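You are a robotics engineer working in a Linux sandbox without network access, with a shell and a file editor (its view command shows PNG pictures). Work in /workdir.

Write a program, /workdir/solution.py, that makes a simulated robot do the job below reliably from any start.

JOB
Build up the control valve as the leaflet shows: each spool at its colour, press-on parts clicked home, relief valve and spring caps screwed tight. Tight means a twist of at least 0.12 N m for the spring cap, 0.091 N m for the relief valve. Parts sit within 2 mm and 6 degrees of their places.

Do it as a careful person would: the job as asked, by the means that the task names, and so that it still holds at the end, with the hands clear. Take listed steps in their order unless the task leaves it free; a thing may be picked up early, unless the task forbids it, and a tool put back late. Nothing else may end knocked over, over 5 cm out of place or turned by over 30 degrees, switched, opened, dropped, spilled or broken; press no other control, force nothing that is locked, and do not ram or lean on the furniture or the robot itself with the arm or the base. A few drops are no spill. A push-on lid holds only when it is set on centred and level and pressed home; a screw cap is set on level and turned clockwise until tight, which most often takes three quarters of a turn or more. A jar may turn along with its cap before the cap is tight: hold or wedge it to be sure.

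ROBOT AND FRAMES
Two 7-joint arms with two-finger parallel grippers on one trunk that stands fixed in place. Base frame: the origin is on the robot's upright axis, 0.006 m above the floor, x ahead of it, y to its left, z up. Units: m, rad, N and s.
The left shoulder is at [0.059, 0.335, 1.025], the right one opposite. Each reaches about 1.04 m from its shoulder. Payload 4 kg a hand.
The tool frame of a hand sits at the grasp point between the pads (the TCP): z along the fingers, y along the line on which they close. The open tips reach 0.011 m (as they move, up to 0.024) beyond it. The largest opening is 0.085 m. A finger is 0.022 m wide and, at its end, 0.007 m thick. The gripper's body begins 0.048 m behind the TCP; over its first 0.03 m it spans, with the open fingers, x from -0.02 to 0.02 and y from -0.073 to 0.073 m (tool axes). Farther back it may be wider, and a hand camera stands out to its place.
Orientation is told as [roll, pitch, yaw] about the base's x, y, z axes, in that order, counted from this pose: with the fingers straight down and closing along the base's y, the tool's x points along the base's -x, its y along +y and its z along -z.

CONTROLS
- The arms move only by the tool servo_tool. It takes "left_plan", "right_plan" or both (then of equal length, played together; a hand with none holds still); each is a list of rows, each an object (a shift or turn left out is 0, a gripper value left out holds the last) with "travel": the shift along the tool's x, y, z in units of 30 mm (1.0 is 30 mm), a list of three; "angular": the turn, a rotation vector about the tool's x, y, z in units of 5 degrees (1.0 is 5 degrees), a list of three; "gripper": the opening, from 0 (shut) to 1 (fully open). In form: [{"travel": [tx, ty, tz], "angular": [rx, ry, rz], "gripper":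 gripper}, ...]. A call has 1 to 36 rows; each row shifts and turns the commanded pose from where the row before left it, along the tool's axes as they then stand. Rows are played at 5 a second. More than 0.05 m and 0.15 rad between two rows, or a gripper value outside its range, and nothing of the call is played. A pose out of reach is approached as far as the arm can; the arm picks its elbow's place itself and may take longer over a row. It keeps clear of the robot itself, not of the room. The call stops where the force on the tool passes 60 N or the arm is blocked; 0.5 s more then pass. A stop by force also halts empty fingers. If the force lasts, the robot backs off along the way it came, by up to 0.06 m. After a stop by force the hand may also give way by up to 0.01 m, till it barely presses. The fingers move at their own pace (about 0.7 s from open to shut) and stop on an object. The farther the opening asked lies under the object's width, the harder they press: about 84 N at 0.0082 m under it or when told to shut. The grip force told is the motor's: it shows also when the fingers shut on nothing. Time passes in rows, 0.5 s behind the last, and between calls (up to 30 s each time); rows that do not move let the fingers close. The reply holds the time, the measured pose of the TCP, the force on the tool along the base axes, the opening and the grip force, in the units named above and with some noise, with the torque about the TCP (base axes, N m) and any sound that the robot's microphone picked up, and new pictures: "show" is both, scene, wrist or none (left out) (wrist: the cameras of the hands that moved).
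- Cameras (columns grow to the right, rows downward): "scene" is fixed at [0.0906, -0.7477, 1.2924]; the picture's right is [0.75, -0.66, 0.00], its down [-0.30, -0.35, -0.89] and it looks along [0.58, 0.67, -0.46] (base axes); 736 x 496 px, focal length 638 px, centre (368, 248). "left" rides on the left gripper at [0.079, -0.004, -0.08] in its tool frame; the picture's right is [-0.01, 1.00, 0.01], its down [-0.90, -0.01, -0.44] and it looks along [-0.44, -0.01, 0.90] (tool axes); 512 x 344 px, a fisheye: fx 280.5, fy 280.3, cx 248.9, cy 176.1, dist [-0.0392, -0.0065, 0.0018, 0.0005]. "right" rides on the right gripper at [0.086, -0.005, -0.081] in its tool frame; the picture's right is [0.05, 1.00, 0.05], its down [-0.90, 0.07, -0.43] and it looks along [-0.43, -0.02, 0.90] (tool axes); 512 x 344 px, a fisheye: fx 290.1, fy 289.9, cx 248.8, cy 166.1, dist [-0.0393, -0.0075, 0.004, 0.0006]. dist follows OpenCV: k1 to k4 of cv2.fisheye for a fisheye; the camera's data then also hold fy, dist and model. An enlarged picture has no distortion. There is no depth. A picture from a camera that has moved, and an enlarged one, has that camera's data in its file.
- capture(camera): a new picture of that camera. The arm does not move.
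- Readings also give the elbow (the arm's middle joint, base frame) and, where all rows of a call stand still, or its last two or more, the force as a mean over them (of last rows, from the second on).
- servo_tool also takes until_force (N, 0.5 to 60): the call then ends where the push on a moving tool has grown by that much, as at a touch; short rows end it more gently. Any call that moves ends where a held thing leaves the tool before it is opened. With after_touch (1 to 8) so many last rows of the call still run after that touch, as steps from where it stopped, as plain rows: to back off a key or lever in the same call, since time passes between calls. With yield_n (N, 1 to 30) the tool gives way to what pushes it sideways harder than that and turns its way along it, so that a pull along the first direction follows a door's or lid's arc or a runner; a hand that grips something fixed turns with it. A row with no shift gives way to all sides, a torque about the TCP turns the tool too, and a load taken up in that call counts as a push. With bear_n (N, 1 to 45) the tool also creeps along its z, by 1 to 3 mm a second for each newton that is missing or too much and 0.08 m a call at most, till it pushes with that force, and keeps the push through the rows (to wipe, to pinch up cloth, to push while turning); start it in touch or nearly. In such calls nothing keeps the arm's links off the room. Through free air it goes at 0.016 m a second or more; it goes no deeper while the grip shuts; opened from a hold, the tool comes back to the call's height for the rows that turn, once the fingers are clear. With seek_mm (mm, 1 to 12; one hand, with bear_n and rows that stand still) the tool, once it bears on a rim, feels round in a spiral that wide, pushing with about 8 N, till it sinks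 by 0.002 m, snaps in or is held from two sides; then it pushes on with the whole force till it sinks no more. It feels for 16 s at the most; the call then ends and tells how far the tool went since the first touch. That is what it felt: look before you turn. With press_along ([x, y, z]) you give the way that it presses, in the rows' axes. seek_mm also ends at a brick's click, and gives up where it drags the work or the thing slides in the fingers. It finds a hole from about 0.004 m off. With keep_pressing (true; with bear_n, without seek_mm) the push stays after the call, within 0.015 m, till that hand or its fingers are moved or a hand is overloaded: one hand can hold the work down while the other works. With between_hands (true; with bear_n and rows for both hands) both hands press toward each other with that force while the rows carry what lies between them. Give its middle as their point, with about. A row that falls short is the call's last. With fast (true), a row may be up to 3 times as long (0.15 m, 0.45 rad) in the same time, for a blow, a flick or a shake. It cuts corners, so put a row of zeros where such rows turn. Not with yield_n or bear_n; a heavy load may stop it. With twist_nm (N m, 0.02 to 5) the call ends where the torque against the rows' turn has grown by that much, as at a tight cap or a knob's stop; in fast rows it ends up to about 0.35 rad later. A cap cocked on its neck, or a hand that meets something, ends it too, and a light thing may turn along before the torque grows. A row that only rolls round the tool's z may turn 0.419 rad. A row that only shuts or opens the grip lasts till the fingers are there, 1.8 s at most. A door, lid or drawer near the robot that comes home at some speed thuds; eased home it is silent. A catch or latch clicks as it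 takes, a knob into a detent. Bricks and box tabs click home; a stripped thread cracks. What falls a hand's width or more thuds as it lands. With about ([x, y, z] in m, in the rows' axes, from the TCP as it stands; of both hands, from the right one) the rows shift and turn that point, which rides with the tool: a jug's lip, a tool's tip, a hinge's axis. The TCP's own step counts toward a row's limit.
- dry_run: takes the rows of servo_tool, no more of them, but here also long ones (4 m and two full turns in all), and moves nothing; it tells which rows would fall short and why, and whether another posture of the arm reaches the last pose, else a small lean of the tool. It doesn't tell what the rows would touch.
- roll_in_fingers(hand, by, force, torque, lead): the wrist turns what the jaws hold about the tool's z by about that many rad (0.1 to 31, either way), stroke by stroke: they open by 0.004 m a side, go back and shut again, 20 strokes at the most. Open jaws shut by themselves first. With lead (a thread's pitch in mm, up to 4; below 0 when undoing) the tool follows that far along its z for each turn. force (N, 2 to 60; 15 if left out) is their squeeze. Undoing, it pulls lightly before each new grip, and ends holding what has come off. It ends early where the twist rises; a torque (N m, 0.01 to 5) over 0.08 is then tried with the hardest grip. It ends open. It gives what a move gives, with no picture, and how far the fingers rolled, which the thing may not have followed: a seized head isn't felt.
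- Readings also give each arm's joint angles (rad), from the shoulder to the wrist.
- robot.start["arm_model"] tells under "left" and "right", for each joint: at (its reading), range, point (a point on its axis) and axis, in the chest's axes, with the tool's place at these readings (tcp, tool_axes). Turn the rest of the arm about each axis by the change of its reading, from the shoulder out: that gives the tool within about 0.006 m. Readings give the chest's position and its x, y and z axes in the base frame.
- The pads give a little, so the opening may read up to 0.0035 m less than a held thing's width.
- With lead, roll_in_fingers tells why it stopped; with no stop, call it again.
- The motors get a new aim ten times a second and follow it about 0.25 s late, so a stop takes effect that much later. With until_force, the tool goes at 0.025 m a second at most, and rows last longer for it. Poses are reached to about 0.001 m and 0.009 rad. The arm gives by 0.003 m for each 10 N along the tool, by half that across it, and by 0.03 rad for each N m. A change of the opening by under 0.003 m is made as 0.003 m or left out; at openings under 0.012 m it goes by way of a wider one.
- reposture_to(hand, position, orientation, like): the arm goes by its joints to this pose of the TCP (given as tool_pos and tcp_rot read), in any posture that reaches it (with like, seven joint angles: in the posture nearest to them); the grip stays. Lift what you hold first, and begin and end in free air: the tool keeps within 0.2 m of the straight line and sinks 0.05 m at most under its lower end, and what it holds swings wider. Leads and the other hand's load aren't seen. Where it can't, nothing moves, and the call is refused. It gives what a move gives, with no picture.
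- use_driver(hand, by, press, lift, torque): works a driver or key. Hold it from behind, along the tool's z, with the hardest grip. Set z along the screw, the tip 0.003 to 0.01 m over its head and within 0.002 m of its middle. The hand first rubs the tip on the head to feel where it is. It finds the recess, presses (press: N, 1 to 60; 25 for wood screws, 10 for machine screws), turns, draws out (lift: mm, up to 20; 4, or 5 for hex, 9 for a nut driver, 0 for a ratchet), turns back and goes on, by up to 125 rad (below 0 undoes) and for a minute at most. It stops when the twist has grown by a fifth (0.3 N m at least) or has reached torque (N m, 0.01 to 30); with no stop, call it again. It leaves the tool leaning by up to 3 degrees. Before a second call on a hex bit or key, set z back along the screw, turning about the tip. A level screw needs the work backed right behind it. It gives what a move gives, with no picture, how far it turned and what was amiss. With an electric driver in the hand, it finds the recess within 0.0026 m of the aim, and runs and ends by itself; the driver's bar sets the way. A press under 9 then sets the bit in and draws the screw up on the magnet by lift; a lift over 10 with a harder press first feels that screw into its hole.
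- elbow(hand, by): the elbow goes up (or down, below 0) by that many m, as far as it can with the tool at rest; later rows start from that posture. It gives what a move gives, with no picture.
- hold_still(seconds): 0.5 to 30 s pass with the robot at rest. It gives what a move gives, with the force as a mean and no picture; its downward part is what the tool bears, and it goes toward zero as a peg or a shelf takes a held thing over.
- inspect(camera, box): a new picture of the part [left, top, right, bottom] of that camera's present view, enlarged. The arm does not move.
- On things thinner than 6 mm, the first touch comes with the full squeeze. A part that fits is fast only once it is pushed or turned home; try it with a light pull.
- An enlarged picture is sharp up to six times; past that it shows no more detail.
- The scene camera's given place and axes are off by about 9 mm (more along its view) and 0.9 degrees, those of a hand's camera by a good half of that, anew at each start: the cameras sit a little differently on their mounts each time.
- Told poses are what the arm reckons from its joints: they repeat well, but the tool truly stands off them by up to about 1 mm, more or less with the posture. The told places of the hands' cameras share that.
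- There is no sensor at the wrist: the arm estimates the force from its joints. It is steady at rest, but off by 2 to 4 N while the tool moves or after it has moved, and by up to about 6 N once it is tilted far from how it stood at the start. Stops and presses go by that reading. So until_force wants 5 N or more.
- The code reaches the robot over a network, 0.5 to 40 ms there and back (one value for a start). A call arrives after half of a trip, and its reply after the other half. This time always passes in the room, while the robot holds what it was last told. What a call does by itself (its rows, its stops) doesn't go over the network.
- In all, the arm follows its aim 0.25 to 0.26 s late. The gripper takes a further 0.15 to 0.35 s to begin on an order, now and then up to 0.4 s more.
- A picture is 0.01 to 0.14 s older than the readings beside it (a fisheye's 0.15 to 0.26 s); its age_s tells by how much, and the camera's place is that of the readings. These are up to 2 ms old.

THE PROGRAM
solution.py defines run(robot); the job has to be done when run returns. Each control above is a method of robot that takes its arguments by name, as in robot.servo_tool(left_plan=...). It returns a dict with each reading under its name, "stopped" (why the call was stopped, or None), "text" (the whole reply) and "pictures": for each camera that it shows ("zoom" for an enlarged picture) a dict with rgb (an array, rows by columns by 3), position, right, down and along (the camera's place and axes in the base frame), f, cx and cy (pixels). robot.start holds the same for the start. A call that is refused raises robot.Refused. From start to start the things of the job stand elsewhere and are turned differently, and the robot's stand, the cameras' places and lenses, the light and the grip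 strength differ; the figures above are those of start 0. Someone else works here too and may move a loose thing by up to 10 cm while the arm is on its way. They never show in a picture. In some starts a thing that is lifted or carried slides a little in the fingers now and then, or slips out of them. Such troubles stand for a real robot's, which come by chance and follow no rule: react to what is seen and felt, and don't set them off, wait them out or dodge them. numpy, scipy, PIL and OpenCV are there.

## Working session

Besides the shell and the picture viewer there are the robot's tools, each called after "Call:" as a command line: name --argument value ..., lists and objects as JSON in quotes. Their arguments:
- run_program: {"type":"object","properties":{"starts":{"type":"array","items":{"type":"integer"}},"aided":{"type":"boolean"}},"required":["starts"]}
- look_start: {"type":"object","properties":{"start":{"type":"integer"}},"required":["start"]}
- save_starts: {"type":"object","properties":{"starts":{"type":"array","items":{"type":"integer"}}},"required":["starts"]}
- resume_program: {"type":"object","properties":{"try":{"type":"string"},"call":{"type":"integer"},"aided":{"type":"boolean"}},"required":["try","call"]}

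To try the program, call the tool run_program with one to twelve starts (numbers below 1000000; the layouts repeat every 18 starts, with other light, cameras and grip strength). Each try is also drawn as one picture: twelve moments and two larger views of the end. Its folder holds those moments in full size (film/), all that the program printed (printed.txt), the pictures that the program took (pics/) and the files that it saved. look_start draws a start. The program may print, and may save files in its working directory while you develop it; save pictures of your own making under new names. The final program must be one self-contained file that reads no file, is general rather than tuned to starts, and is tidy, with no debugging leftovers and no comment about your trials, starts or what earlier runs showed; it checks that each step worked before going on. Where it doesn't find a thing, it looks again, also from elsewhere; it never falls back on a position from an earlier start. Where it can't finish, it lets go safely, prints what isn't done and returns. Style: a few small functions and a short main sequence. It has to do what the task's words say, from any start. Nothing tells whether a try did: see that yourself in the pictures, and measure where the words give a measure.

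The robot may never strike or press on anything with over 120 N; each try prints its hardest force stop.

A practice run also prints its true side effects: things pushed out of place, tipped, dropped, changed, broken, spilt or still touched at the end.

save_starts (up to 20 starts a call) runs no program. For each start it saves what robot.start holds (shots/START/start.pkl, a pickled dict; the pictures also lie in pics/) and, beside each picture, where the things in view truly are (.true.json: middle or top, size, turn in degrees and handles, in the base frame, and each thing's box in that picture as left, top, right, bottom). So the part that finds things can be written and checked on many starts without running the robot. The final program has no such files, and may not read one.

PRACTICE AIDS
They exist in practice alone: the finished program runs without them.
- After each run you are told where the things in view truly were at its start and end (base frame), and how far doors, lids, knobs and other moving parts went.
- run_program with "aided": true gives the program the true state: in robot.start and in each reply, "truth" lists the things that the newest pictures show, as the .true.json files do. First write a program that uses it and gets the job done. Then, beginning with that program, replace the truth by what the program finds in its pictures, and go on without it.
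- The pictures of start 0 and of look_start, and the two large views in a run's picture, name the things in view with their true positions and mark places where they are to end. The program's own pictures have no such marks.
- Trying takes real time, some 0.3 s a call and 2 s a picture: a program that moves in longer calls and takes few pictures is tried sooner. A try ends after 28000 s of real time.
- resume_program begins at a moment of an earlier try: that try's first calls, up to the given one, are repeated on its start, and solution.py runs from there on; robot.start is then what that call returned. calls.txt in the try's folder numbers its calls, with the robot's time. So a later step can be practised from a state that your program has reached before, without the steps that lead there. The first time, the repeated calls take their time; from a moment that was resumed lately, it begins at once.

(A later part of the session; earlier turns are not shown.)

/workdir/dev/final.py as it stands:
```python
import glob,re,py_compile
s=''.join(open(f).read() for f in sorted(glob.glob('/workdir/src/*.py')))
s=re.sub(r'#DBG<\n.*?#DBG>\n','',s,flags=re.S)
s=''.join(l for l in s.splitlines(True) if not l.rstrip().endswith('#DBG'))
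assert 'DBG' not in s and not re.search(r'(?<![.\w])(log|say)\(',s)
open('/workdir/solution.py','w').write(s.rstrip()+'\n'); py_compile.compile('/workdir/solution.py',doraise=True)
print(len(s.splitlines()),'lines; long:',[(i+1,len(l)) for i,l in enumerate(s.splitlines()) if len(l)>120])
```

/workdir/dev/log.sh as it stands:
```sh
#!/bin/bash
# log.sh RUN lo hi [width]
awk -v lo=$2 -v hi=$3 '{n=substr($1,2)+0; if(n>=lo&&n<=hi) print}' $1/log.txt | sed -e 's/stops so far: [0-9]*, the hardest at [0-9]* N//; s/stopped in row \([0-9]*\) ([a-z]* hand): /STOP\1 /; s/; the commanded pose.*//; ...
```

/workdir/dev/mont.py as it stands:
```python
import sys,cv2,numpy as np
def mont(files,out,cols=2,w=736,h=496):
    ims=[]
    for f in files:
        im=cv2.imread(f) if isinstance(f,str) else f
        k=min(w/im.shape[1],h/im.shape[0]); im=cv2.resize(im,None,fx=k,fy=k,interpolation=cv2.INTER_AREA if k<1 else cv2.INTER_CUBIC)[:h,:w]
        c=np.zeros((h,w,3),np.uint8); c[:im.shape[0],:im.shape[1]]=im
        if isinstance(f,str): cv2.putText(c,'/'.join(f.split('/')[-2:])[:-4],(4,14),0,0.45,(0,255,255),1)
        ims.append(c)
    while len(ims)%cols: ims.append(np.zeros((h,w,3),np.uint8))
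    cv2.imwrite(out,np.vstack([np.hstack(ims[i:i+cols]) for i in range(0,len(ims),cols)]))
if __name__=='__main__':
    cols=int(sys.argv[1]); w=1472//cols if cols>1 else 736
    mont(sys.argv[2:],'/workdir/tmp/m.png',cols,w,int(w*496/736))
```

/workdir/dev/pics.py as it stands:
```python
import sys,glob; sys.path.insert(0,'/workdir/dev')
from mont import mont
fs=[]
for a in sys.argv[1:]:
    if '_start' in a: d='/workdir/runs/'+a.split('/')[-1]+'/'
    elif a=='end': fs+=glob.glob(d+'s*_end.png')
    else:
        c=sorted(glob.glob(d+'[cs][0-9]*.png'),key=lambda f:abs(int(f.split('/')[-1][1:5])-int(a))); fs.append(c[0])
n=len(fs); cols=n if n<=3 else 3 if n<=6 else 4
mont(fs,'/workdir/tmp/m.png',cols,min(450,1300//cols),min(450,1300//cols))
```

Call:
run_program --starts '[112,113,114,115,116,117,118,119,120,121,122,123]'

```text
start 112: the program ran to its end; ended at 1512 s after 640 calls; force stops 0; side effects: none; picture: runs/042_start112/film.png
truly, at the start (base frame, m): red-collared spool middle [0.669, 0.227, 0.808], turned 7.0 degrees; centring spring middle [0.562, 0.417, 0.746], turned 116.0 degrees; yellow-collared spool middle [0.673, 0.335, 0.808], turned 116.0 degrees; centring spring middle [0.826, 0.373, 0.746], turned 51.0 degrees; blue-collared spool middle [0.671, 0.281, 0.808], turned -20.0 degrees; centring spring middle [0.586, 0.248, 0.746], turned -47.0 degrees; port plug middle [0.58, -0.187, 0.745], turned -144.0 degrees; port plug middle [0.621, -0.31, 0.745], turned 57.0 degrees; relief valve middle [0.668, 0.173, 0.812], turned -154.0 degrees; tamper cap middle [0.393, -0.281, 0.743], turned 164.0 degrees; spool seal middle [0.553, 0.345, 0.738], turned 17.0 degrees; spool seal middle [0.474, 0.092, 0.738],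 turned -133.0 degrees; spool seal middle [0.41, -0.086, 0.738], turned -43.0 degrees; spring retainer middle [0.467, -0.035, 0.739], turned 68.0 degrees; spring retainer middle [0.396, -0.322, 0.739], turned -61.0 degrees; spring cap middle [0.704, -0.218, 0.752], turned 82.0 degrees
truly, at the end (base frame, m): red-collared spool middle [0.586, 0.032, 0.829], turned 7.0 degrees; centring spring middle [0.573, -0.091, 0.877], turned 114.0 degrees; yellow-collared spool middle [0.579, -0.03, 0.829], turned 125.0 degrees; centring spring middle [0.587, 0.032, 0.877], turned 51.0 degrees; blue-collared spool middle [0.573, -0.092, 0.829], turned -20.0 degrees; centring spring middle [0.58, -0.03, 0.877], turned -52.0 degrees; port plug middle [0.555, 0.068, 0.85], turned -130.0 degrees; port plug middle [0.54, -0.057, 0.85], turned -2.0 degrees; relief valve middle [0.594, 0.095, 0.844], turned -18.0 degrees; tamper cap middle [0.594, 0.095, 0.872], turned 166.0 degrees; spool seal middle [0.579, -0.03, 0.851], turned 76.0 degrees; spool seal middle [0.572, -0.092, 0.851], turned -156.0 degrees; spool seal middle [0.587, 0.033, 0.851], turned 102.0 degrees; spring retainer middle [0.579, -0.03, 0.898], turned 53.0 degrees; spring retainer middle [0.573, -0.092, 0.898], turned -62.0 degrees; spring cap middle [0.572, -0.092, 0.879], turned -160.0 degrees
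seal: it slipped out of the fingers
yellow spool: it came loose in the fingers
yellow spool: it slipped out of the fingers
spring cap: it is no longer where it was
The valve is built up.

start 113: the program ran to its end; ended at 1284 s after 542 calls; force stops 0; side effects: none; picture: runs/042_start113/film.png
truly, at the start (base frame, m): blue-collared spool middle [0.65, 0.54, 0.819], turned 30.0 degrees; centring spring middle [0.543, 0.458, 0.762], turned -91.0 degrees; yellow-collared spool middle [0.658, 0.491, 0.819], turned 167.0 degrees; centring spring middle [0.613, -0.156, 0.762], turned -160.0 degrees; red-collared spool middle [0.667, 0.441, 0.819], turned -113.0 degrees; centring spring middle [0.606, -0.237, 0.762], turned 62.0 degrees; port plug middle [0.565, 0.17, 0.761], turned 41.0 degrees; port plug middle [0.558, -0.191, 0.761], turned 9.0 degrees; relief valve middle [0.675, 0.392, 0.823], turned 137.0 degrees; tamper cap middle [0.753, 0.18, 0.759], turned 92.0 degrees; spool seal middle [0.572, -0.085, 0.754], turned -89.0 degrees; spool seal middle [0.69, 0.187, 0.754], turned -87.0 degrees; spool seal middle [0.422, 0.361, 0.754], turned 83.0 degrees; spring retainer middle [0.515, -0.069, 0.755], turned -87.0 degrees; spring retainer middle [0.693, 0.309, 0.755], turned 30.0 degrees; spring retainer middle [0.723, -0.251, 0.755], turned -38.0 degrees
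truly, at the end (base frame, m): blue-collared spool middle [0.637, 0.139, 0.839], turned 30.0 degrees; centring spring middle [0.655, 0.024, 0.884], turned -91.0 degrees; yellow-collared spool middle [0.646, 0.082, 0.839], turned 167.0 degrees; centring spring middle [0.647, 0.082, 0.884], turned -160.0 degrees; red-collared spool middle [0.655, 0.025, 0.839], turned -113.0 degrees; centring spring middle [0.637, 0.14, 0.884], turned 31.0 degrees; port plug middle [0.599, 0.163, 0.858], turned 71.0 degrees; port plug middle [0.618, 0.048, 0.858], turned -51.0 degrees; relief valve middle [0.628, 0.197, 0.853], turned 114.0 degrees; tamper cap middle [0.628, 0.197, 0.879], turned 92.0 degrees; spool seal middle [0.655, 0.025, 0.86], turned -103.0 degrees; spool seal middle [0.637, 0.14, 0.86], turned -102.0 degrees; spool seal middle [0.646, 0.082, 0.86], turned 114.0 degrees; spring retainer middle [0.655, 0.025, 0.903], turned -42.0 degrees; spring retainer middle [0.637, 0.139, 0.903], turned -37.0 degrees; spring cap middle [0.655, 0.025, 0.885], turned 127.0 degrees
The valve is built up.

start 114: the program ran to its end; ended at 1456 s after 611 calls; force stops 0; side effects: none; picture: runs/042_start114/film.png
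truly, at the start (base frame, m): blue-collared spool middle [0.691, 0.279, 0.799], turned -56.0 degrees; centring spring middle [0.501, -0.313, 0.744], turned -130.0 degrees; yellow-collared spool middle [0.616, 0.22, 0.799], turned -127.0 degrees; centring spring middle [0.457, -0.315, 0.744], turned 36.0 degrees; red-collared spool middle [0.654, 0.25, 0.799], turned 158.0 degrees; centring spring middle [0.556, -0.013, 0.744], turned 29.0 degrees; port plug middle [0.603, -0.453, 0.743], turned -19.0 degrees; port plug middle [0.6, 0.351, 0.743], turned 142.0 degrees; relief valve middle [0.578, 0.19, 0.803], turned 58.0 degrees; tamper cap middle [0.673, 0.38, 0.741], turned 45.0 degrees; spool seal middle [0.503, -0.055, 0.737], turned -58.0 degrees; spool seal middle [0.558, -0.159, 0.737], turned 152.0 degrees; spool seal middle [0.5, 0.07, 0.737], turned -17.0 degrees; spring retainer middle [0.451, -0.03, 0.738], turned 3.0 degrees; spring retainer middle [0.536, 0.381, 0.738], turned -10.0 degrees; spring retainer middle [0.847, 0.116, 0.738], turned -68.0 degrees
truly, at the end (base frame, m): blue-collared spool middle [0.647, -0.056, 0.817], turned -56.0 degrees; centring spring middle [0.647, -0.056, 0.86], turned -129.0 degrees; yellow-collared spool middle [0.643, -0.112, 0.817], turned -127.0 degrees; centring spring middle [0.641, -0.167, 0.86], turned 36.0 degrees; red-collared spool middle [0.641, -0.167, 0.817], turned 126.0 degrees; centring spring middle [0.644, -0.112, 0.86], turned -17.0 degrees; port plug middle [0.61, -0.138, 0.836], turned -78.0 degrees; port plug middle [0.617, -0.027, 0.836], turned 173.0 degrees; relief valve middle [0.65, -0.001, 0.831], turned -8.0 degrees; tamper cap middle [0.65, -0.001, 0.856], turned -15.0 degrees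; spool seal middle [0.64, -0.167, 0.837], turned -60.0 degrees; spool seal middle [0.647, -0.056, 0.837], turned 122.0 degrees; spool seal middle [0.644, -0.112, 0.837], turned -48.0 degrees; spring retainer middle [0.641, -0.167, 0.879], turned -2.0 degrees; spring retainer middle [0.643, -0.112, 0.879], turned 19.0 degrees; spring retainer middle [0.647, -0.056, 0.879], turned -68.0 degrees
spring cap: it does not go in
The valve is built up.

start 115: the program ran to its end; ended at 1286 s after 565 calls; force stops 0; side effects: none; picture: runs/042_start115/film.png
truly, at the start (base frame, m): red-collared spool middle [0.652, 0.168, 0.796], turned -95.0 degrees; centring spring middle [0.567, 0.208, 0.743], turned 43.0 degrees; yellow-collared spool middle [0.635, 0.211, 0.796], turned 151.0 degrees; centring spring middle [0.456, -0.355, 0.743], turned -147.0 degrees; blue-collared spool middle [0.668, 0.124, 0.796], turned 120.0 degrees; centring spring middle [0.545, 0.306, 0.743], turned 63.0 degrees; port plug middle [0.774, 0.34, 0.741], turned -167.0 degrees; port plug middle [0.42, -0.278, 0.741], turned -180.0 degrees; relief valve middle [0.685, 0.08, 0.8], turned -78.0 degrees; tamper cap middle [0.393, -0.027, 0.74], turned -44.0 degrees; spool seal middle [0.454, -0.404, 0.735], turned -70.0 degrees; spool seal middle [0.448, 0.028, 0.735], turned 32.0 degrees; spool seal middle [0.365, -0.059, 0.735], turned 66.0 degrees; spring retainer middle [0.38, -0.195, 0.736], turned 30.0 degrees; spring retainer middle [0.643, 0.33, 0.736], turned 140.0 degrees; spring retainer middle [0.466, -0.006, 0.736], turned 143.0 degrees
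truly, at the end (base frame, m): red-collared spool middle [0.55, -0.017, 0.814], turned -95.0 degrees; centring spring middle [0.55, -0.017, 0.856], turned 44.0 degrees; yellow-collared spool middle [0.537, -0.07, 0.814], turned 151.0 degrees; centring spring middle [0.524, -0.124, 0.856], turned -145.0 degrees; blue-collared spool middle [0.524, -0.123, 0.814], turned 123.0 degrees; centring spring middle [0.537, -0.07, 0.856], turned 64.0 degrees; port plug middle [0.526, 0.016, 0.832], turned 163.0 degrees; port plug middle [0.501, -0.09, 0.832], turned -119.0 degrees; relief valve middle [0.562, 0.035, 0.827], turned -97.0 degrees; tamper cap middle [0.562, 0.035, 0.852], turned -59.0 degrees; spool seal middle [0.537, -0.07, 0.834], turned -75.0 degrees; spool seal middle [0.55, -0.017, 0.834], turned 0.0 degrees; spool seal middle [0.525, -0.123, 0.834], turned 66.0 degrees; spring retainer middle [0.537, -0.07, 0.874], turned 1.0 degrees; spring retainer middle [0.524, -0.123, 0.874], turned 140.0 degrees; spring retainer middle [0.55, -0.017, 0.874], turned 98.0 degrees
The valve is built up.

start 116: the program ran to its end; ended at 1378 s after 572 calls; force stops 0; side effects: none; picture: runs/042_start116/film.png
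truly, at the start (base frame, m): red-collared spool middle [0.629, 0.214, 0.807], turned -123.0 degrees; centring spring middle [0.431, -0.318, 0.747], turned -177.0 degrees; yellow-collared spool middle [0.667, 0.311, 0.807], turned -39.0 degrees; centring spring middle [0.545, 0.075, 0.747], turned 122.0 degrees; blue-collared spool middle [0.648, 0.263, 0.807], turned -117.0 degrees; centring spring middle [0.497, -0.449, 0.747], turned 167.0 degrees; port plug middle [0.526, 0.174, 0.746], turned 83.0 degrees; port plug middle [0.491, -0.352, 0.746], turned 173.0 degrees; relief valve middle [0.61, 0.165, 0.811], turned -116.0 degrees; tamper cap middle [0.55, -0.047, 0.744], turned 73.0 degrees; spool seal middle [0.521, 0.221, 0.739], turned 71.0 degrees; spool seal middle [0.442, -0.18, 0.739], turned 23.0 degrees; spool seal middle [0.612, -0.246, 0.739], turned 73.0 degrees; spring retainer middle [0.474, -0.053, 0.74], turned -116.0 degrees; spring retainer middle [0.708, -0.105, 0.74], turned 150.0 degrees; spring retainer middle [0.484, 0.034, 0.74], turned -27.0 degrees
truly, at the end (base frame, m): red-collared spool middle [0.627, -0.043, 0.827], turned -122.0 degrees; centring spring middle [0.617, -0.103, 0.874], turned -177.0 degrees; yellow-collared spool middle [0.617, -0.103, 0.827], turned -39.0 degrees; centring spring middle [0.627, -0.043, 0.874], turned 92.0 degrees; blue-collared spool middle [0.608, -0.163, 0.827], turned -102.0 degrees; centring spring middle [0.608, -0.162, 0.874], turned 166.0 degrees; port plug middle [0.597, -0.008, 0.847], turned 83.0 degrees; port plug middle [0.578, -0.127, 0.847], turned 99.0 degrees; relief valve middle [0.635, 0.017, 0.842], turned -81.0 degrees; tamper cap middle [0.635, 0.017, 0.869], turned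 -3.0 degrees; spool seal middle [0.608, -0.163, 0.849], turned 9.0 degrees; spool seal middle [0.626, -0.043, 0.849], turned -40.0 degrees; spring retainer middle [0.617, -0.103, 0.894], turned -116.0 degrees; spring retainer middle [0.608, -0.163, 0.894], turned -28.0 degrees; spring cap middle [0.626, -0.043, 0.876], turned 142.0 degrees; spring cap middle [0.608, -0.163, 0.876], turned 155.0 degrees
seal: the fingers did not close on it
The valve is built up.

start 117: the program ran to its end; ended at 1387 s after 595 calls; force stops 0; side effects: none; picture: runs/042_start117/film.png
truly, at the start (base frame, m): blue-collared spool middle [0.707, 0.202, 0.817], turned 79.0 degrees; centring spring middle [0.65, 0.369, 0.762], turned 19.0 degrees; yellow-collared spool middle [0.708, 0.154, 0.817], turned 47.0 degrees; centring spring middle [0.547, 0.252, 0.762], turned -120.0 degrees; red-collared spool middle [0.705, 0.25, 0.817], turned -24.0 degrees; centring spring middle [0.394, -0.162, 0.762], turned -22.0 degrees; port plug middle [0.62, -0.278, 0.76], turned 158.0 degrees; port plug middle [0.48, 0.213, 0.76], turned 5.0 degrees; relief valve middle [0.709, 0.106, 0.82], turned 85.0 degrees; tamper cap middle [0.477, 0.014, 0.759], turned 87.0 degrees; spool seal middle [0.465, -0.058, 0.754], turned 171.0 degrees; spool seal middle [0.582, -0.417, 0.754], turned 133.0 degrees; spool seal middle [0.451, 0.072, 0.754], turned -31.0 degrees; spring retainer middle [0.448, 0.175, 0.755], turned -160.0 degrees; spring retainer middle [0.538, 0.108, 0.755], turned -124.0 degrees; spring retainer middle [0.539, -0.209, 0.755], turned -165.0 degrees
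truly, at the end (base frame, m): blue-collared spool middle [0.612, 0.021, 0.835], turned 79.0 degrees; centring spring middle [0.612, 0.021, 0.878], turned -67.0 degrees; yellow-collared spool middle [0.603, -0.034, 0.835], turned 31.0 degrees; centring spring middle [0.603, -0.033, 0.878], turned -120.0 degrees; red-collared spool middle [0.595, -0.089, 0.835], turned -22.0 degrees; centring spring middle [0.595, -0.09, 0.878], turned -22.0 degrees; port plug middle [0.584, 0.054, 0.854], turned 98.0 degrees; port plug middle [0.568, -0.057, 0.854], turned -59.0 degrees; relief valve middle [0.62, 0.077, 0.848], turned -96.0 degrees; tamper cap middle [0.62, 0.077, 0.874], turned 72.0 degrees; spool seal middle [0.603, -0.034, 0.855], turned 124.0 degrees; spool seal middle [0.612, 0.021, 0.855], turned 164.0 degrees; spool seal middle [0.595, -0.089, 0.855], turned -31.0 degrees; spring retainer middle [0.603, -0.034, 0.897], turned -160.0 degrees; spring retainer middle [0.612, 0.021, 0.897], turned 177.0 degrees; spring retainer middle [0.595, -0.089, 0.897], turned -164.0 degrees
spring: it slipped out of the fingers
The valve is built up.

start 118: the program ran to its end; ended at 1342 s after 579 calls; force stops 0; side effects: none; picture: runs/042_start118/film.png
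truly, at the start (base frame, m): blue-collared spool middle [0.648, 0.285, 0.814], turned -102.0 degrees; centring spring middle [0.356, 0.316, 0.758], turned -112.0 degrees; yellow-collared spool middle [0.605, 0.372, 0.814], turned -161.0 degrees; centring spring middle [0.491, -0.276, 0.758], turned -57.0 degrees; red-collared spool middle [0.626, 0.328, 0.814], turned 89.0 degrees; centring spring middle [0.498, -0.411, 0.758], turned -92.0 degrees; port plug middle [0.465, 0.107, 0.757], turned -106.0 degrees; port plug middle [0.472, -0.088, 0.757], turned -72.0 degrees; relief valve middle [0.669, 0.241, 0.818], turned -124.0 degrees; tamper cap middle [0.408, 0.185, 0.756], turned 153.0 degrees; spool seal middle [0.349, 0.167, 0.751], turned 40.0 degrees; spool seal middle [0.731, -0.335, 0.751], turned -62.0 degrees; spool seal middle [0.798, -0.318, 0.751], turned 174.0 degrees; spring retainer middle [0.45, 0.226, 0.752], turned -78.0 degrees; spring retainer middle [0.675, -0.017, 0.752], turned 0.0 degrees; spring retainer middle [0.41, 0.066, 0.752], turned 135.0 degrees
truly, at the end (base frame, m): blue-collared spool middle [0.568, -0.008, 0.832], turned -101.0 degrees; centring spring middle [0.569, -0.008, 0.876], turned -111.0 degrees; yellow-collared spool middle [0.579, -0.063, 0.832], turned -161.0 degrees; centring spring middle [0.589, -0.118, 0.876], turned -57.0 degrees; red-collared spool middle [0.589, -0.118, 0.832], turned 104.0 degrees; centring spring middle [0.578, -0.063, 0.876], turned -94.0 degrees; port plug middle [0.552, -0.096, 0.851], turned 164.0 degrees; port plug middle [0.532, 0.014, 0.851], turned -116.0 degrees; relief valve middle [0.558, 0.048, 0.846], turned 159.0 degrees; tamper cap middle [0.558, 0.048, 0.871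], turned 152.0 degrees; spool seal middle [0.589, -0.118, 0.853], turned -47.0 degrees; spool seal middle [0.578, -0.063, 0.853], turned -47.0 degrees; spool seal middle [0.568, -0.007, 0.853], turned 133.0 degrees; spring retainer middle [0.579, -0.063, 0.895], turned -78.0 degrees; spring retainer middle [0.568, -0.008, 0.895], turned 0.0 degrees; spring retainer middle [0.589, -0.118, 0.895], turned 135.0 degrees
The valve is built up.

start 119: the program ran to its end; ended at 1322 s after 570 calls; force stops 0; side effects: none; picture: runs/042_start119/film.png
truly, at the start (base frame, m): blue-collared spool middle [0.57, 0.28, 0.808], turned 55.0 degrees; centring spring middle [0.661, 0.36, 0.747], turned 167.0 degrees; yellow-collared spool middle [0.574, 0.333, 0.808], turned 103.0 degrees; centring spring middle [0.572, -0.259, 0.747], turned 89.0 degrees; red-collared spool middle [0.565, 0.227, 0.808], turned 164.0 degrees; centring spring middle [0.677, -0.167, 0.747], turned -162.0 degrees; port plug middle [0.558, -0.444, 0.746], turned -163.0 degrees; port plug middle [0.679, 0.04, 0.746], turned -41.0 degrees; relief valve middle [0.56, 0.174, 0.812], turned -76.0 degrees; tamper cap middle [0.712, -0.149, 0.744], turned 47.0 degrees; spool seal middle [0.436, 0.109, 0.739], turned -83.0 degrees; spool seal middle [0.572, -0.296, 0.739], turned 46.0 degrees; spool seal middle [0.414, 0.234, 0.739], turned 156.0 degrees; spring retainer middle [0.505, -0.034, 0.74], turned -120.0 degrees; spring retainer middle [0.571, -0.397, 0.74], turned 88.0 degrees; spring cap middle [0.74, -0.22, 0.753], turned -162.0 degrees
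truly, at the end (base frame, m): blue-collared spool middle [0.614, -0.032, 0.828], turned 55.0 degrees; centring spring middle [0.621, -0.094, 0.876], turned 169.0 degrees; yellow-collared spool middle [0.621, -0.094, 0.828], turned 121.0 degrees; centring spring middle [0.627, -0.156, 0.876], turned 58.0 degrees; red-collared spool middle [0.627, -0.155, 0.828], turned 163.0 degrees; port plug middle [0.589, -0.128, 0.849], turned 152.0 degrees; port plug middle [0.576, -0.006, 0.849], turned -56.0 degrees; relief valve middle [0.608, 0.029, 0.843], turned -107.0 degrees; tamper cap middle [0.608, 0.029, 0.871], turned -42.0 degrees; spool seal middle [0.621, -0.094, 0.851], turned -70.0 degrees; spool seal middle [0.627, -0.155, 0.851], turned 74.0 degrees; spool seal middle [0.614, -0.033, 0.851], turned 139.0 degrees; spring retainer middle [0.621, -0.094, 0.896], turned -164.0 degrees; spring retainer middle [0.627, -0.155, 0.896], turned 118.0 degrees; spring cap middle [0.627, -0.155, 0.878], turned 106.0 degrees; spring cap middle [0.614, -0.033, 0.878], turned -79.0 degrees
The valve is built up.

start 120: the program ran to its end; ended at 1415 s after 604 calls; force stops 0; side effects: none; picture: runs/042_start120/film.png
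truly, at the start (base frame, m): red-collared spool middle [0.673, 0.342, 0.802], turned -54.0 degrees; centring spring middle [0.608, -0.213, 0.747], turned -101.0 degrees; yellow-collared spool middle [0.676, 0.294, 0.802], turned 87.0 degrees; centring spring middle [0.558, -0.34, 0.747], turned 80.0 degrees; blue-collared spool middle [0.679, 0.246, 0.802], turned 112.0 degrees; centring spring middle [0.579, -0.417, 0.747], turned -22.0 degrees; port plug middle [0.508, 0.065, 0.746], turned -37.0 degrees; port plug middle [0.631, -0.254, 0.746], turned 115.0 degrees; relief valve middle [0.682, 0.198, 0.806], turned -7.0 degrees; tamper cap middle [0.426, 0.232, 0.744], turned 13.0 degrees; spool seal middle [0.669, -0.437, 0.74], turned 71.0 degrees; spool seal middle [0.508, -0.012, 0.74], turned 90.0 degrees; spool seal middle [0.504, 0.199, 0.74], turned -51.0 degrees; spring retainer middle [0.705, -0.282, 0.74], turned 146.0 degrees; spring retainer middle [0.567, 0.149, 0.74], turned 75.0 degrees; spring retainer middle [0.578, -0.375, 0.74], turned 29.0 degrees
truly, at the end (base frame, m): red-collared spool middle [0.658, -0.014, 0.82], turned -54.0 degrees; centring spring middle [0.671, -0.068, 0.864], turned -99.0 degrees; yellow-collared spool middle [0.671, -0.068, 0.82], turned 78.0 degrees; centring spring middle [0.658, -0.013, 0.864], turned 23.0 degrees; blue-collared spool middle [0.684, -0.122, 0.82], turned 113.0 degrees; centring spring middle [0.684, -0.122, 0.864], turned -20.0 degrees; port plug middle [0.646, -0.103, 0.839], turned -111.0 degrees; port plug middle [0.621, 0.006, 0.839], turned 115.0 degrees; relief valve middle [0.645, 0.041, 0.834], turned 127.0 degrees; tamper cap middle [0.645, 0.041, 0.859], turned 14.0 degrees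; spool seal middle [0.671, -0.068, 0.841], turned 91.0 degrees; spool seal middle [0.684, -0.123, 0.841], turned 2.0 degrees; spool seal middle [0.658, -0.014, 0.841], turned -3.0 degrees; spring retainer middle [0.671, -0.068, 0.882], turned 160.0 degrees; spring retainer middle [0.658, -0.014, 0.882], turned 105.0 degrees; spring retainer middle [0.684, -0.122, 0.882], turned 59.0 degrees
yellow spool: it slipped out of the fingers
spring: it slipped out of the fingers
The valve is built up.

start 121: the program ran to its end; ended at 1297 s after 571 calls; force stops 0; side effects: none; picture: runs/042_start121/film.png
truly, at the start (base frame, m): blue-collared spool middle [0.472, 0.23, 0.813], turned 50.0 degrees; centring spring middle [0.39, 0.253, 0.754], turned -99.0 degrees; yellow-collared spool middle [0.476, 0.281, 0.813], turned -172.0 degrees; centring spring middle [0.466, -0.317, 0.754], turned -65.0 degrees; red-collared spool middle [0.481, 0.333, 0.813], turned -105.0 degrees; centring spring middle [0.517, -0.284, 0.754], turned 114.0 degrees; port plug middle [0.475, -0.25, 0.752], turned 86.0 degrees; port plug middle [0.369, -0.072, 0.752], turned -87.0 degrees; relief valve middle [0.467, 0.178, 0.817], turned -7.0 degrees; tamper cap middle [0.422, 0.085, 0.751], turned -78.0 degrees; spool seal middle [0.709, 0.358, 0.745], turned 83.0 degrees; spool seal middle [0.407, -0.139, 0.745], turned 103.0 degrees; spool seal middle [0.408, -0.435, 0.745], turned -11.0 degrees; spring retainer middle [0.671, -0.223, 0.747], turned -144.0 degrees; spring retainer middle [0.407, 0.042, 0.747], turned 87.0 degrees; spring retainer middle [0.53, -0.539, 0.747], turned 84.0 degrees
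truly, at the end (base frame, m): blue-collared spool middle [0.559, -0.057, 0.833], turned 50.0 degrees; centring spring middle [0.56, -0.057, 0.879], turned -99.0 degrees; yellow-collared spool middle [0.563, -0.117, 0.833], turned -173.0 degrees; centring spring middle [0.566, -0.177, 0.879], turned -67.0 degrees; red-collared spool middle [0.566, -0.177, 0.833], turned -89.0 degrees; centring spring middle [0.563, -0.117, 0.879], turned 113.0 degrees; port plug middle [0.53, -0.149, 0.853], turned 10.0 degrees; port plug middle [0.523, -0.029, 0.853], turned -42.0 degrees; relief valve middle [0.556, 0.003, 0.847], turned -95.0 degrees; tamper cap middle [0.556, 0.003, 0.874], turned -78.0 degrees; spool seal middle [0.566, -0.177, 0.854], turned 120.0 degrees; spool seal middle [0.562, -0.117, 0.854], turned -14.0 degrees; spring retainer middle [0.563, -0.117, 0.899], turned -144.0 degrees; spring retainer middle [0.566, -0.177, 0.899], turned 87.0 degrees; spring retainer middle [0.559, -0.057, 0.899], turned 84.0 degrees; spring cap middle [0.562, -0.117, 0.881], turned -165.0 degrees
The valve is built up.

start 122: the program ran to its end; ended at 1311 s after 563 calls; force stops 0; side effects: none; picture: runs/042_start122/film.png
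truly, at the start (base frame, m): blue-collared spool middle [0.647, 0.198, 0.801], turned 76.0 degrees; centring spring middle [0.426, -0.354, 0.746], turned 31.0 degrees; yellow-collared spool middle [0.649, 0.15, 0.801], turned -156.0 degrees; centring spring middle [0.458, -0.229, 0.746], turned 173.0 degrees; red-collared spool middle [0.65, 0.102, 0.801], turned 53.0 degrees; centring spring middle [0.422, -0.094, 0.746], turned -134.0 degrees; port plug middle [0.48, -0.018, 0.745], turned -97.0 degrees; port plug middle [0.479, -0.338, 0.745], turned -33.0 degrees; relief valve middle [0.651, 0.054, 0.805], turned 99.0 degrees; tamper cap middle [0.438, -0.443, 0.743], turned -29.0 degrees; spool seal middle [0.444, 0.251, 0.738], turned -158.0 degrees; spool seal middle [0.539, -0.474, 0.738], turned 173.0 degrees; spool seal middle [0.485, -0.179, 0.738], turned -104.0 degrees; spring retainer middle [0.533, 0.057, 0.739], turned -64.0 degrees; spring retainer middle [0.643, -0.501, 0.739], turned -126.0 degrees; spring retainer middle [0.415, -0.035, 0.739], turned -59.0 degrees
truly, at the end (base frame, m): blue-collared spool middle [0.581, -0.134, 0.819], turned 76.0 degrees; centring spring middle [0.582, -0.189, 0.862], turned 33.0 degrees; yellow-collared spool middle [0.582, -0.19, 0.819], turned -140.0 degrees; centring spring middle [0.581, -0.134, 0.862], turned 173.0 degrees; red-collared spool middle [0.583, -0.245, 0.819], turned 53.0 degrees; centring spring middle [0.583, -0.245, 0.862], turned -148.0 degrees; port plug middle [0.551, -0.218, 0.838], turned 159.0 degrees; port plug middle [0.548, -0.107, 0.838], turned -63.0 degrees; relief valve middle [0.579, -0.078, 0.832], turned 43.0 degrees; tamper cap middle [0.579, -0.078, 0.857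], turned -29.0 degrees; spool seal middle [0.582, -0.189, 0.839], turned -160.0 degrees; spool seal middle [0.583, -0.245, 0.839], turned 127.0 degrees; spool seal middle [0.581, -0.134, 0.839], turned 15.0 degrees; spring retainer middle [0.583, -0.245, 0.88], turned -64.0 degrees; spring retainer middle [0.581, -0.134, 0.88], turned -125.0 degrees; spring retainer middle [0.582, -0.19, 0.88], turned -59.0 degrees
The valve is built up.

start 123: the program ran to its end; ended at 1346 s after 570 calls; force stops 0; side effects: none; picture: runs/042_start123/film.png
truly, at the start (base frame, m): blue-collared spool middle [0.645, 0.214, 0.807], turned 112.0 degrees; centring spring middle [0.621, -0.408, 0.749], turned 69.0 degrees; yellow-collared spool middle [0.645, 0.163, 0.807], turned 64.0 degrees; centring spring middle [0.571, 0.007, 0.749], turned -125.0 degrees; red-collared spool middle [0.645, 0.113, 0.807], turned -24.0 degrees; centring spring middle [0.655, -0.031, 0.749], turned 31.0 degrees; port plug middle [0.542, -0.053, 0.747], turned 39.0 degrees; port plug middle [0.487, -0.342, 0.747], turned 164.0 degrees; relief valve middle [0.644, 0.062, 0.811], turned 13.0 degrees; tamper cap middle [0.564, -0.425, 0.746], turned -10.0 degrees; spool seal middle [0.753, -0.26, 0.741], turned -62.0 degrees; spool seal middle [0.502, -0.49, 0.741], turned -83.0 degrees; spool seal middle [0.51, -0.288, 0.741], turned -124.0 degrees; spring retainer middle [0.616, -0.348, 0.742], turned 86.0 degrees; spring retainer middle [0.466, 0.028, 0.742], turned 158.0 degrees; spring retainer middle [0.71, 0.057, 0.742], turned 1.0 degrees
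truly, at the end (base frame, m): blue-collared spool middle [0.617, -0.123, 0.826], turned 127.0 degrees; centring spring middle [0.629, -0.24, 0.872], turned 82.0 degrees; yellow-collared spool middle [0.623, -0.181, 0.826], turned 64.0 degrees; centring spring middle [0.623, -0.182, 0.872], turned -127.0 degrees; red-collared spool middle [0.629, -0.24, 0.826], turned -24.0 degrees; centring spring middle [0.617, -0.122, 0.872], turned -39.0 degrees; port plug middle [0.58, -0.097, 0.846], turned -37.0 degrees; port plug middle [0.592, -0.214, 0.846], turned 89.0 degrees; relief valve middle [0.61, -0.064, 0.84], turned -44.0 degrees; tamper cap middle [0.61, -0.064, 0.867], turned -10.0 degrees; spool seal middle [0.617, -0.123, 0.847], turned -75.0 degrees; spool seal middle [0.629, -0.24, 0.847], turned -105.0 degrees; spool seal middle [0.623, -0.181, 0.847], turned -79.0 degrees; spring retainer middle [0.629, -0.24, 0.891], turned 87.0 degrees; spring retainer middle [0.623, -0.181, 0.891], turned 157.0 degrees; spring cap middle [0.629, -0.24, 0.874], turned -132.0 degrees
The valve is built up.
```

```bash
cd /workdir && python3 dev/sum2.py runs/042_*; python3 dev/pics.py $(for i in $(seq 112 123); do echo 042_start$i end; done)
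```

```text
## 042_start112 T22.2(0.38/1) 
  !!#183 seal it slipped out of the fingers: seal#253:d-3.7 
  !!#282 yellow spool it came loose in the fingers: 
  !!#284 yellow spool it slipped out of the fingers: reta#405:f1.1c T22.3(0.68/2) 
  !!#486 spring cap it is no longer where it was: T22.2(0.42/1) T22.3(0.75/3)  END 1512s
## 042_start113 T18.8(0.46/3) SEEK(spoo#268) T18.7(0.51/2) T18.8(0.87/2) T18.8(0.52/2)  END 1284s
## 042_start114 T19.8(0.40/1) SEEK(cap#162) T20.0(0.85/2) SEEK(cap#467) cap#470:d12.6 
  !!#470 spring cap it does not go in: SEEK(cap#476) cap#479:d13.1 T19.7(0.37/2) T19.7(0.68/2)  END 1456s
## 042_start115 T20.4(0.53/2) SEEK(seal#176) SEEK(spoo#239) SEEK(spri#282) SEEK(reta#325) SEEK(reta#344) T20.3(1.23/2) T20.2(1.01/2) T20.2(0.95/2)  END 1286s
## 042_start116 T18.0(0.53/1) 
  !!#176 seal the fingers did not close on it: SEEK(spoo#297) T17.7(0.51/1) T17.7(0.79/2) T17.7(0.67/1)  END 1378s
## 042_start117 T17.3(0.45/1) HEARD#306: thud  
  !!#307 spring it slipped out of the fingers: T17.0(0.46/1) T17.0(0.54/2) T17.3(0.82/3)  END 1386s
## 042_start118 T20.1(0.46/1) T19.9(0.61/1) T20.0(0.38/2) T19.9(0.83/2)  END 1342s
## 042_start119 T18.9(0.68/2) T18.5(0.41/10) T18.9(0.71/1) T18.8(0.57/1)  END 1322s
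## 042_start120 T16.5(0.44/1) 
  !!#240 yellow spool it slipped out of the fingers: HEARD#322: thud  
  !!#323 spring it slipped out of the fingers: T16.3(0.38/3) T16.4(0.45/2) T16.4(0.48/2)  END 1415s
## 042_start121 T19.6(0.74/2) seal#186:f-0.9c SEEK(spoo#243) T19.6(0.70/2) cap#431:f-0.8c T19.6(0.52/1) cap#498:f-1.0c T19.6(1.17/2) cap#567:f-0.8c  END 1297s
## 042_start122 T19.8(0.48/1) T19.5(0.86/3) T19.4(0.71/2) T19.4(0.69/3)  END 1311s
## 042_start123 SEEK(plug#91) plug#92:d-1.7N T19.4(0.57/1) T19.6(0.75/3) T19.7(0.46/3) T19.7(0.49/2)  END 1346s
```

View /workdir/tmp/m.png

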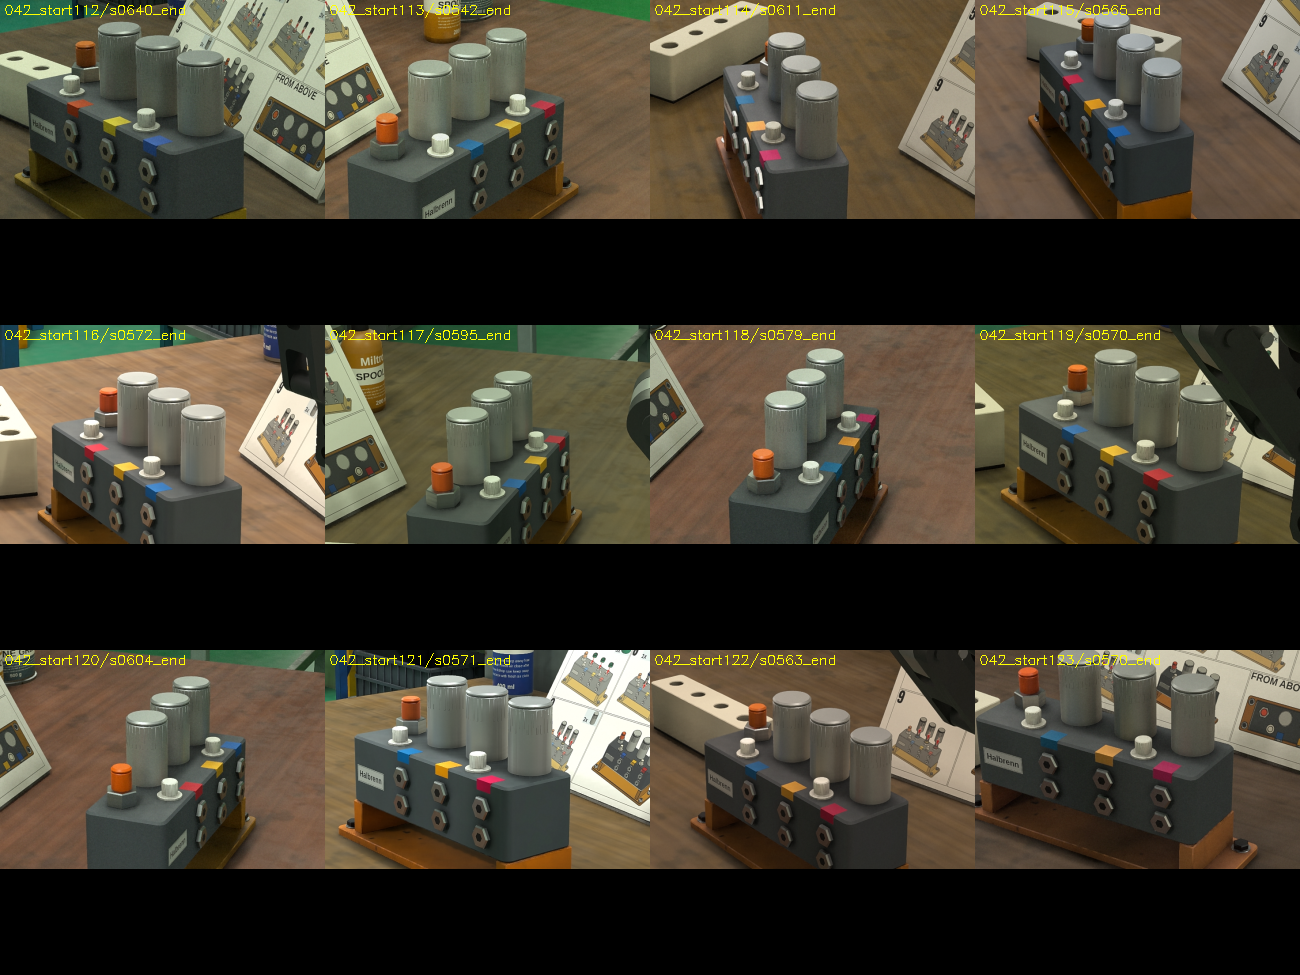

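```bash
cd /workdir && dev/log.sh runs/042_start114 458 482 200 | egrep -v "identify|elbow"; echo; grep adjust runs/042_start115/log.txt | cut -c1-200; for n in 176 239 282 325 344; do dev/log.sh runs/042_start115 $((n-3)) $((n+1)) 130 | egrep "carried|lower|seek"; done; python3 dev/pics.py 042_start114 461 464 473
```

```text
#459 1022s [lower 0.7837] r p=[0.6178 -0.3993 0.7837] a=[1.832 -0.003 0.003] F=[0.7 0.9 2.2] Tz=-0.08 w=0.0513 gf=0.0
#460 1024s [gripped 0.0351 off [-0.3473 -0. -0.0202]] r p=[0.6179 -0.399 0.7837] a=[1.832 -0.003 0.003] F=[1. 0.8 1.6] Tz=-0.08 w=0.0352 gf=82.2
#461 1024s gripped in hand [0.2415 0.0646 0.0007] 0.43 w 0.0352 None [0.6177 -0.3987 0.7614]
#464 1029s carried in hand [-4.744 -0.2686 0. ] 0.14 w 0.0352 None [0.6409 -0.1672 0.9267]
#465 1030s foot off [-0.0575 0.0608 -59.5506]
#466 1033s [lower 0.8807] r p=[0.6408 -0.1673 0.9039] a=[2.091 0.002 0.001] F=[-0.4 1. 2.5] Tz=-0.07 w=0.0352 gf=82.9 STOP11 force
#467 1050s [seek 8] r p=[0.6405 -0.1673 0.9031] a=[2.083 0.01 -0.018] F=[14.4 7.2 5.6] Tz=-0.19 w=0.0357 gf=83.0 went: [-0.0005, -0.0002, -0.0007]
#468 1051s [lower 0.8807] r p=[0.6405 -0.1673 0.903 ] a=[2.08 0.01 -0.024] F=[0.8 0.5 1.6] Tz=-0.16 w=0.0357 gf=83.3 STOP2 force
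#469 1068s [seek 15] r p=[0.6402 -0.1674 0.9023] a=[2.086 0.013 -0.023] F=[0.1 0.7 7.1] Tz=-0.18 w=0.0357 gf=83.8 went: [0.0, -0.0001, -0.0009]
#470 1069s [lower 0.8807] r p=[0.6402 -0.1674 0.9023] a=[2.084 0.013 -0.023] F=[0.5 0.6 0.7] Tz=-0.18 w=0.0357 gf=82.8 STOP3 force
#470 1069s set down 12.6 True
#470 1069s TROUBLE spring cap it does not go in
#473 1074s carried in hand [6.225 -0.5295 0.014 ] 0.21 w 0.0357 None [0.6181 -0.3995 0.7812]
#474 1076s foot off [0.3372 0.4237 -19.8002]
#475 1077s [lower 0.7747] r p=[0.6182 -0.3995 0.797 ] a=[1.833 -0.003 -0.004] F=[0.5 1.5 0.9] Tz=-0.13 w=0.0352 gf=82.4 STOP4 force
#476 1094s [seek 8] r p=[0.6177 -0.4 0.7968] a=[1.834 0.001 -0.012] F=[1.9 2.3 8.1] Tz=-0.09 w=0.0352 gf=82.5 went: [-0.0005, -0.0005, -0.0002]
#477 1095s [lower 0.7747] r p=[0.6163 -0.4004 0.7968] a=[1.834 0.001 -0.012] F=[1.1 2.6 3.1] Tz=-0.04 w=0.0352 gf=82.3 STOP2 force
#478 1112s [seek 15] r p=[0.6158 -0.4005 0.7968] a=[1.829 -0.001 -0.013] F=[3.1 0.6 9.3] Tz=-0.13 w=0.0352 gf=82.5 went: [0.0, 0.0005, -0.0001]
#479 1113s [lower 0.7747] r p=[0.6141 -0.4012 0.7968] a=[1.827 -0.001 -0.005] F=[0. 0.8 1.5] Tz=-0.09 w=0.0352 gf=82.6 STOP2 force
#479 1113s set down 13.1 True
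#481 1120s [follow miss 4.2] r p=[0.3606 -0.601 1.0579] a=[4.693 0. 0.005] F=[0.3 -0.3 0.7] Tz=-0.1 w=0.0513 gf=0.0

#16 26s adjust 30 rms 0.46 max 1.54 [ 0.5378 -0.0697  0.8293 -0.2327  0.9361] [ 3.9514 -1.6153  3.3615 -7.9433  3.8161  0.112 ]
#16 26s adjust 30 rms 0.4 max 1.44 [ 0.5377 -0.0697  0.8299 -0.2327  0.9359] [ 4.1778 -1.382   2.9743 -7.8999  4.7539  1.3152]
#16 26s adjust 30 rms 0.47 max 1.81 [ 0.5377 -0.0697  0.8295 -0.2325  0.936 ] [ 4.076  -1.4878  3.2658 -8.2268  4.2354  1.025 ]
#20 37s adjust 30 rms 0.49 max 1.7 [ 0.5377 -0.0697  0.8294 -0.2328  0.9353] [ 4.0658 -1.4444  3.3498 -8.4544  4.1967  0.8884]
#31 59s adjust 30 rms 0.43 max 1.16 [ 0.5374 -0.0698  0.824  -0.2275  0.9387] [-2.0072  2.2904 -1.2178  3.3415  8.7181  3.1943]
#31 59s adjust 30 rms 0.4 max 1.3 [ 0.5372 -0.0697  0.8237 -0.2298  0.9381] [-1.9315  1.926  -0.9714  4.6281  9.3927  2.464 ]
#31 59s adjust 30 rms 0.46 max 1.55 [ 0.5372 -0.0698  0.8236 -0.2298  0.938 ] [-1.921   1.9127 -0.9352  4.5167  9.4716  2.27  ]
#35 70s adjust 30 rms 0.45 max 1.56 [ 0.5372 -0.0698  0.829  -0.2298  0.9381] [-1.6906  4.3038 -5.8379  4.5612  9.4063  2.3536]
#173 381s carried in hand [-0.1302 1.3745 -0.0005] 0.26 w 0.0189 None [0.5241 -0.123 0.8552]
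#175 384s [lower 0.8550] r p=[0.5259 -0.1223 0.8643] a=[4.714 0.002 0.002] F=[0.3 -0.1 2.4] Tz=0.12 w=0.0225 gf=23.4 STOP5 force
#176 391s [seek 8] r p=[0.5258 -0.1219 0.8614] a=[4.714 -0.007 0.012] F=[-0.1 -0.2 1.1] Tz=0.15 w=0.0225 gf=23.9 went: [-0.0002, 0
#177 392s [lower 0.8550] r p=[0.5257 -0.1221 0.8614] a=[4.714 -0.007 0.014] F=[-0.9 -0.1 2.6] Tz=0.17 w=0.0225 gf=23.7 STOP2 force
#236 503s carried in hand [0.6973 -0.4615 0.0631] 0.38 w 0.0111 None [0.5237 -0.1227 0.9143]
#238 506s [lower 0.8660] l p=[0.5236 -0.1215 0.9607] a=[2.095 -0.075 -0.044] F=[0. 0.4 -1.4] Tz=-0.04 w=0.0111 gf=37.2 STOP5 force
#239 514s [seek 8] l p=[0.5229 -0.1212 0.8807] a=[2.093 -0.09 -0.061] F=[-0.6 -0.4 -2. ] Tz=0.13 w=0.0111 gf=36.3 went: [-0.0005, 
#240 515s [lower 0.8660] l p=[0.5227 -0.1211 0.8763] a=[2.093 -0.091 -0.062] F=[-0.4 -1. -0.6] Tz=-0.11 w=0.0111 gf=36.9 STOP3 for
#279 597s carried in hand [0.1082 -0.0626 0. ] 0.32 w 0.0165 None [0.5253 -0.1226 0.9022]
#281 600s [lower 0.8694] r p=[0.5259 -0.1223 0.9086] a=[4.188 0. -0. ] F=[-0.4 0.2 1.3] Tz=0.06 w=0.0165 gf=16.8 STOP5 force
#282 609s [seek 8] r p=[0.5245 -0.1234 0.8784] a=[4.194 0.012 -0.013] F=[0.6 2. 1.2] Tz=0.04 w=0.0165 gf=15.2 went: [-0.0008, -0.0
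#283 610s [lower 0.8694] r p=[0.5244 -0.1233 0.8784] a=[4.194 0.011 -0.012] F=[-0.2 0.7 1.5] Tz=0.05 w=0.0165 gf=15.6 STOP2 force
#322 685s carried in hand [-0.1852 -0.2094 0.0004] 0.39 w 0.0183 None [0.5239 -0.1236 0.895 ]
#324 688s [lower 0.8875] l p=[0.5256 -0.1233 0.9012] a=[2.881 0.001 0.002] F=[1.7 -0.4 0.2] Tz=-0.06 w=0.0183 gf=17.5 STOP5 force
#325 691s [HEARD] heard: snap left ['left_plan', 'bear_n', 'press_along', 'seek_mm']
#325 691s [seek 8] l p=[0.5246 -0.1232 0.8957] a=[2.875 -0.003 -0.012] F=[2. -1.1 0.5] Tz=0.03 w=0.0183 gf=16.9 went: [-0.0009, 0.
#326 692s [lower 0.8875] l p=[0.5245 -0.1232 0.8957] a=[2.875 -0.003 -0.012] F=[1.5 -1. 0.9] Tz=-0.05 w=0.0183 gf=16.9 STOP2 force
#341 718s carried in hand [-0.3529 -0.1781 -0.0014] 0.44 w 0.0189 None [0.5368 -0.0696 0.8946]
#343 720s [lower 0.8875] l p=[0.5376 -0.0704 0.9005] a=[2.36 -0.003 -0.003] F=[0. -1.4 -1.4] Tz=0.01 w=0.0189 gf=22.6 STOP6 force
#344 722s [HEARD] heard: snap left ['left_plan', 'bear_n', 'press_along', 'seek_mm']
#344 722s [seek 8] l p=[0.5373 -0.0707 0.896 ] a=[2.36 -0.003 -0.003] F=[0.1 -1.3 0.7] Tz=0.16 w=0.0189 gf=22.3 went: [-0.0002, 0.
#345 723s [lower 0.8875] l p=[0.5373 -0.0707 0.896 ] a=[2.36 -0.003 -0.003] F=[0.3 -1.2 0.8] Tz=0.17 w=0.0189 gf=23.3 STOP2 force
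```

View /workdir/tmp/m.png

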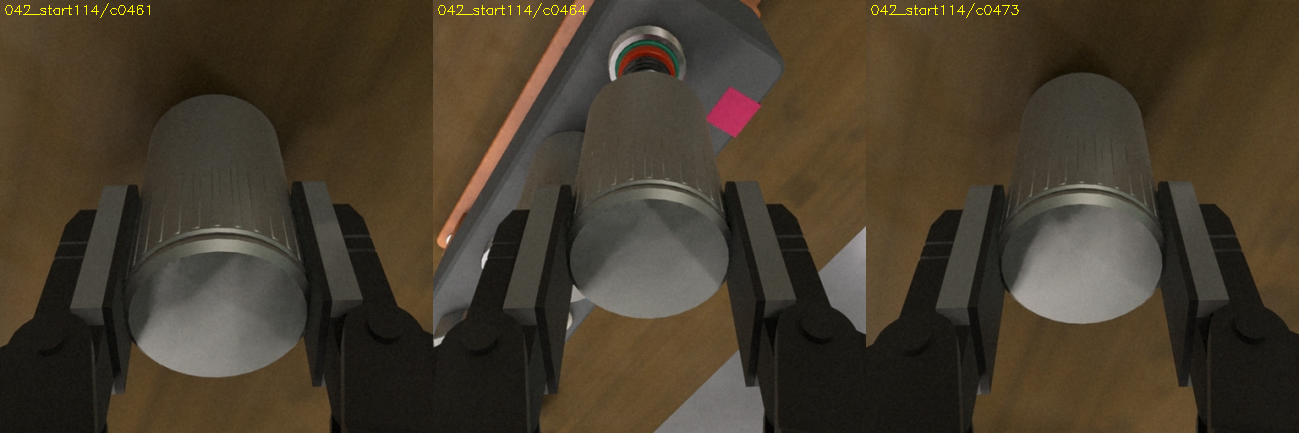

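```bash
cd /workdir && python3 dev/final.py && cp solution.py tmp/final_v043.py && cp -r src src_v043 && grep -n -i -E "trial|start [0-9]|truth|debug|pickle|open\(" solution.py
```

```text
1502 lines; long: []
```

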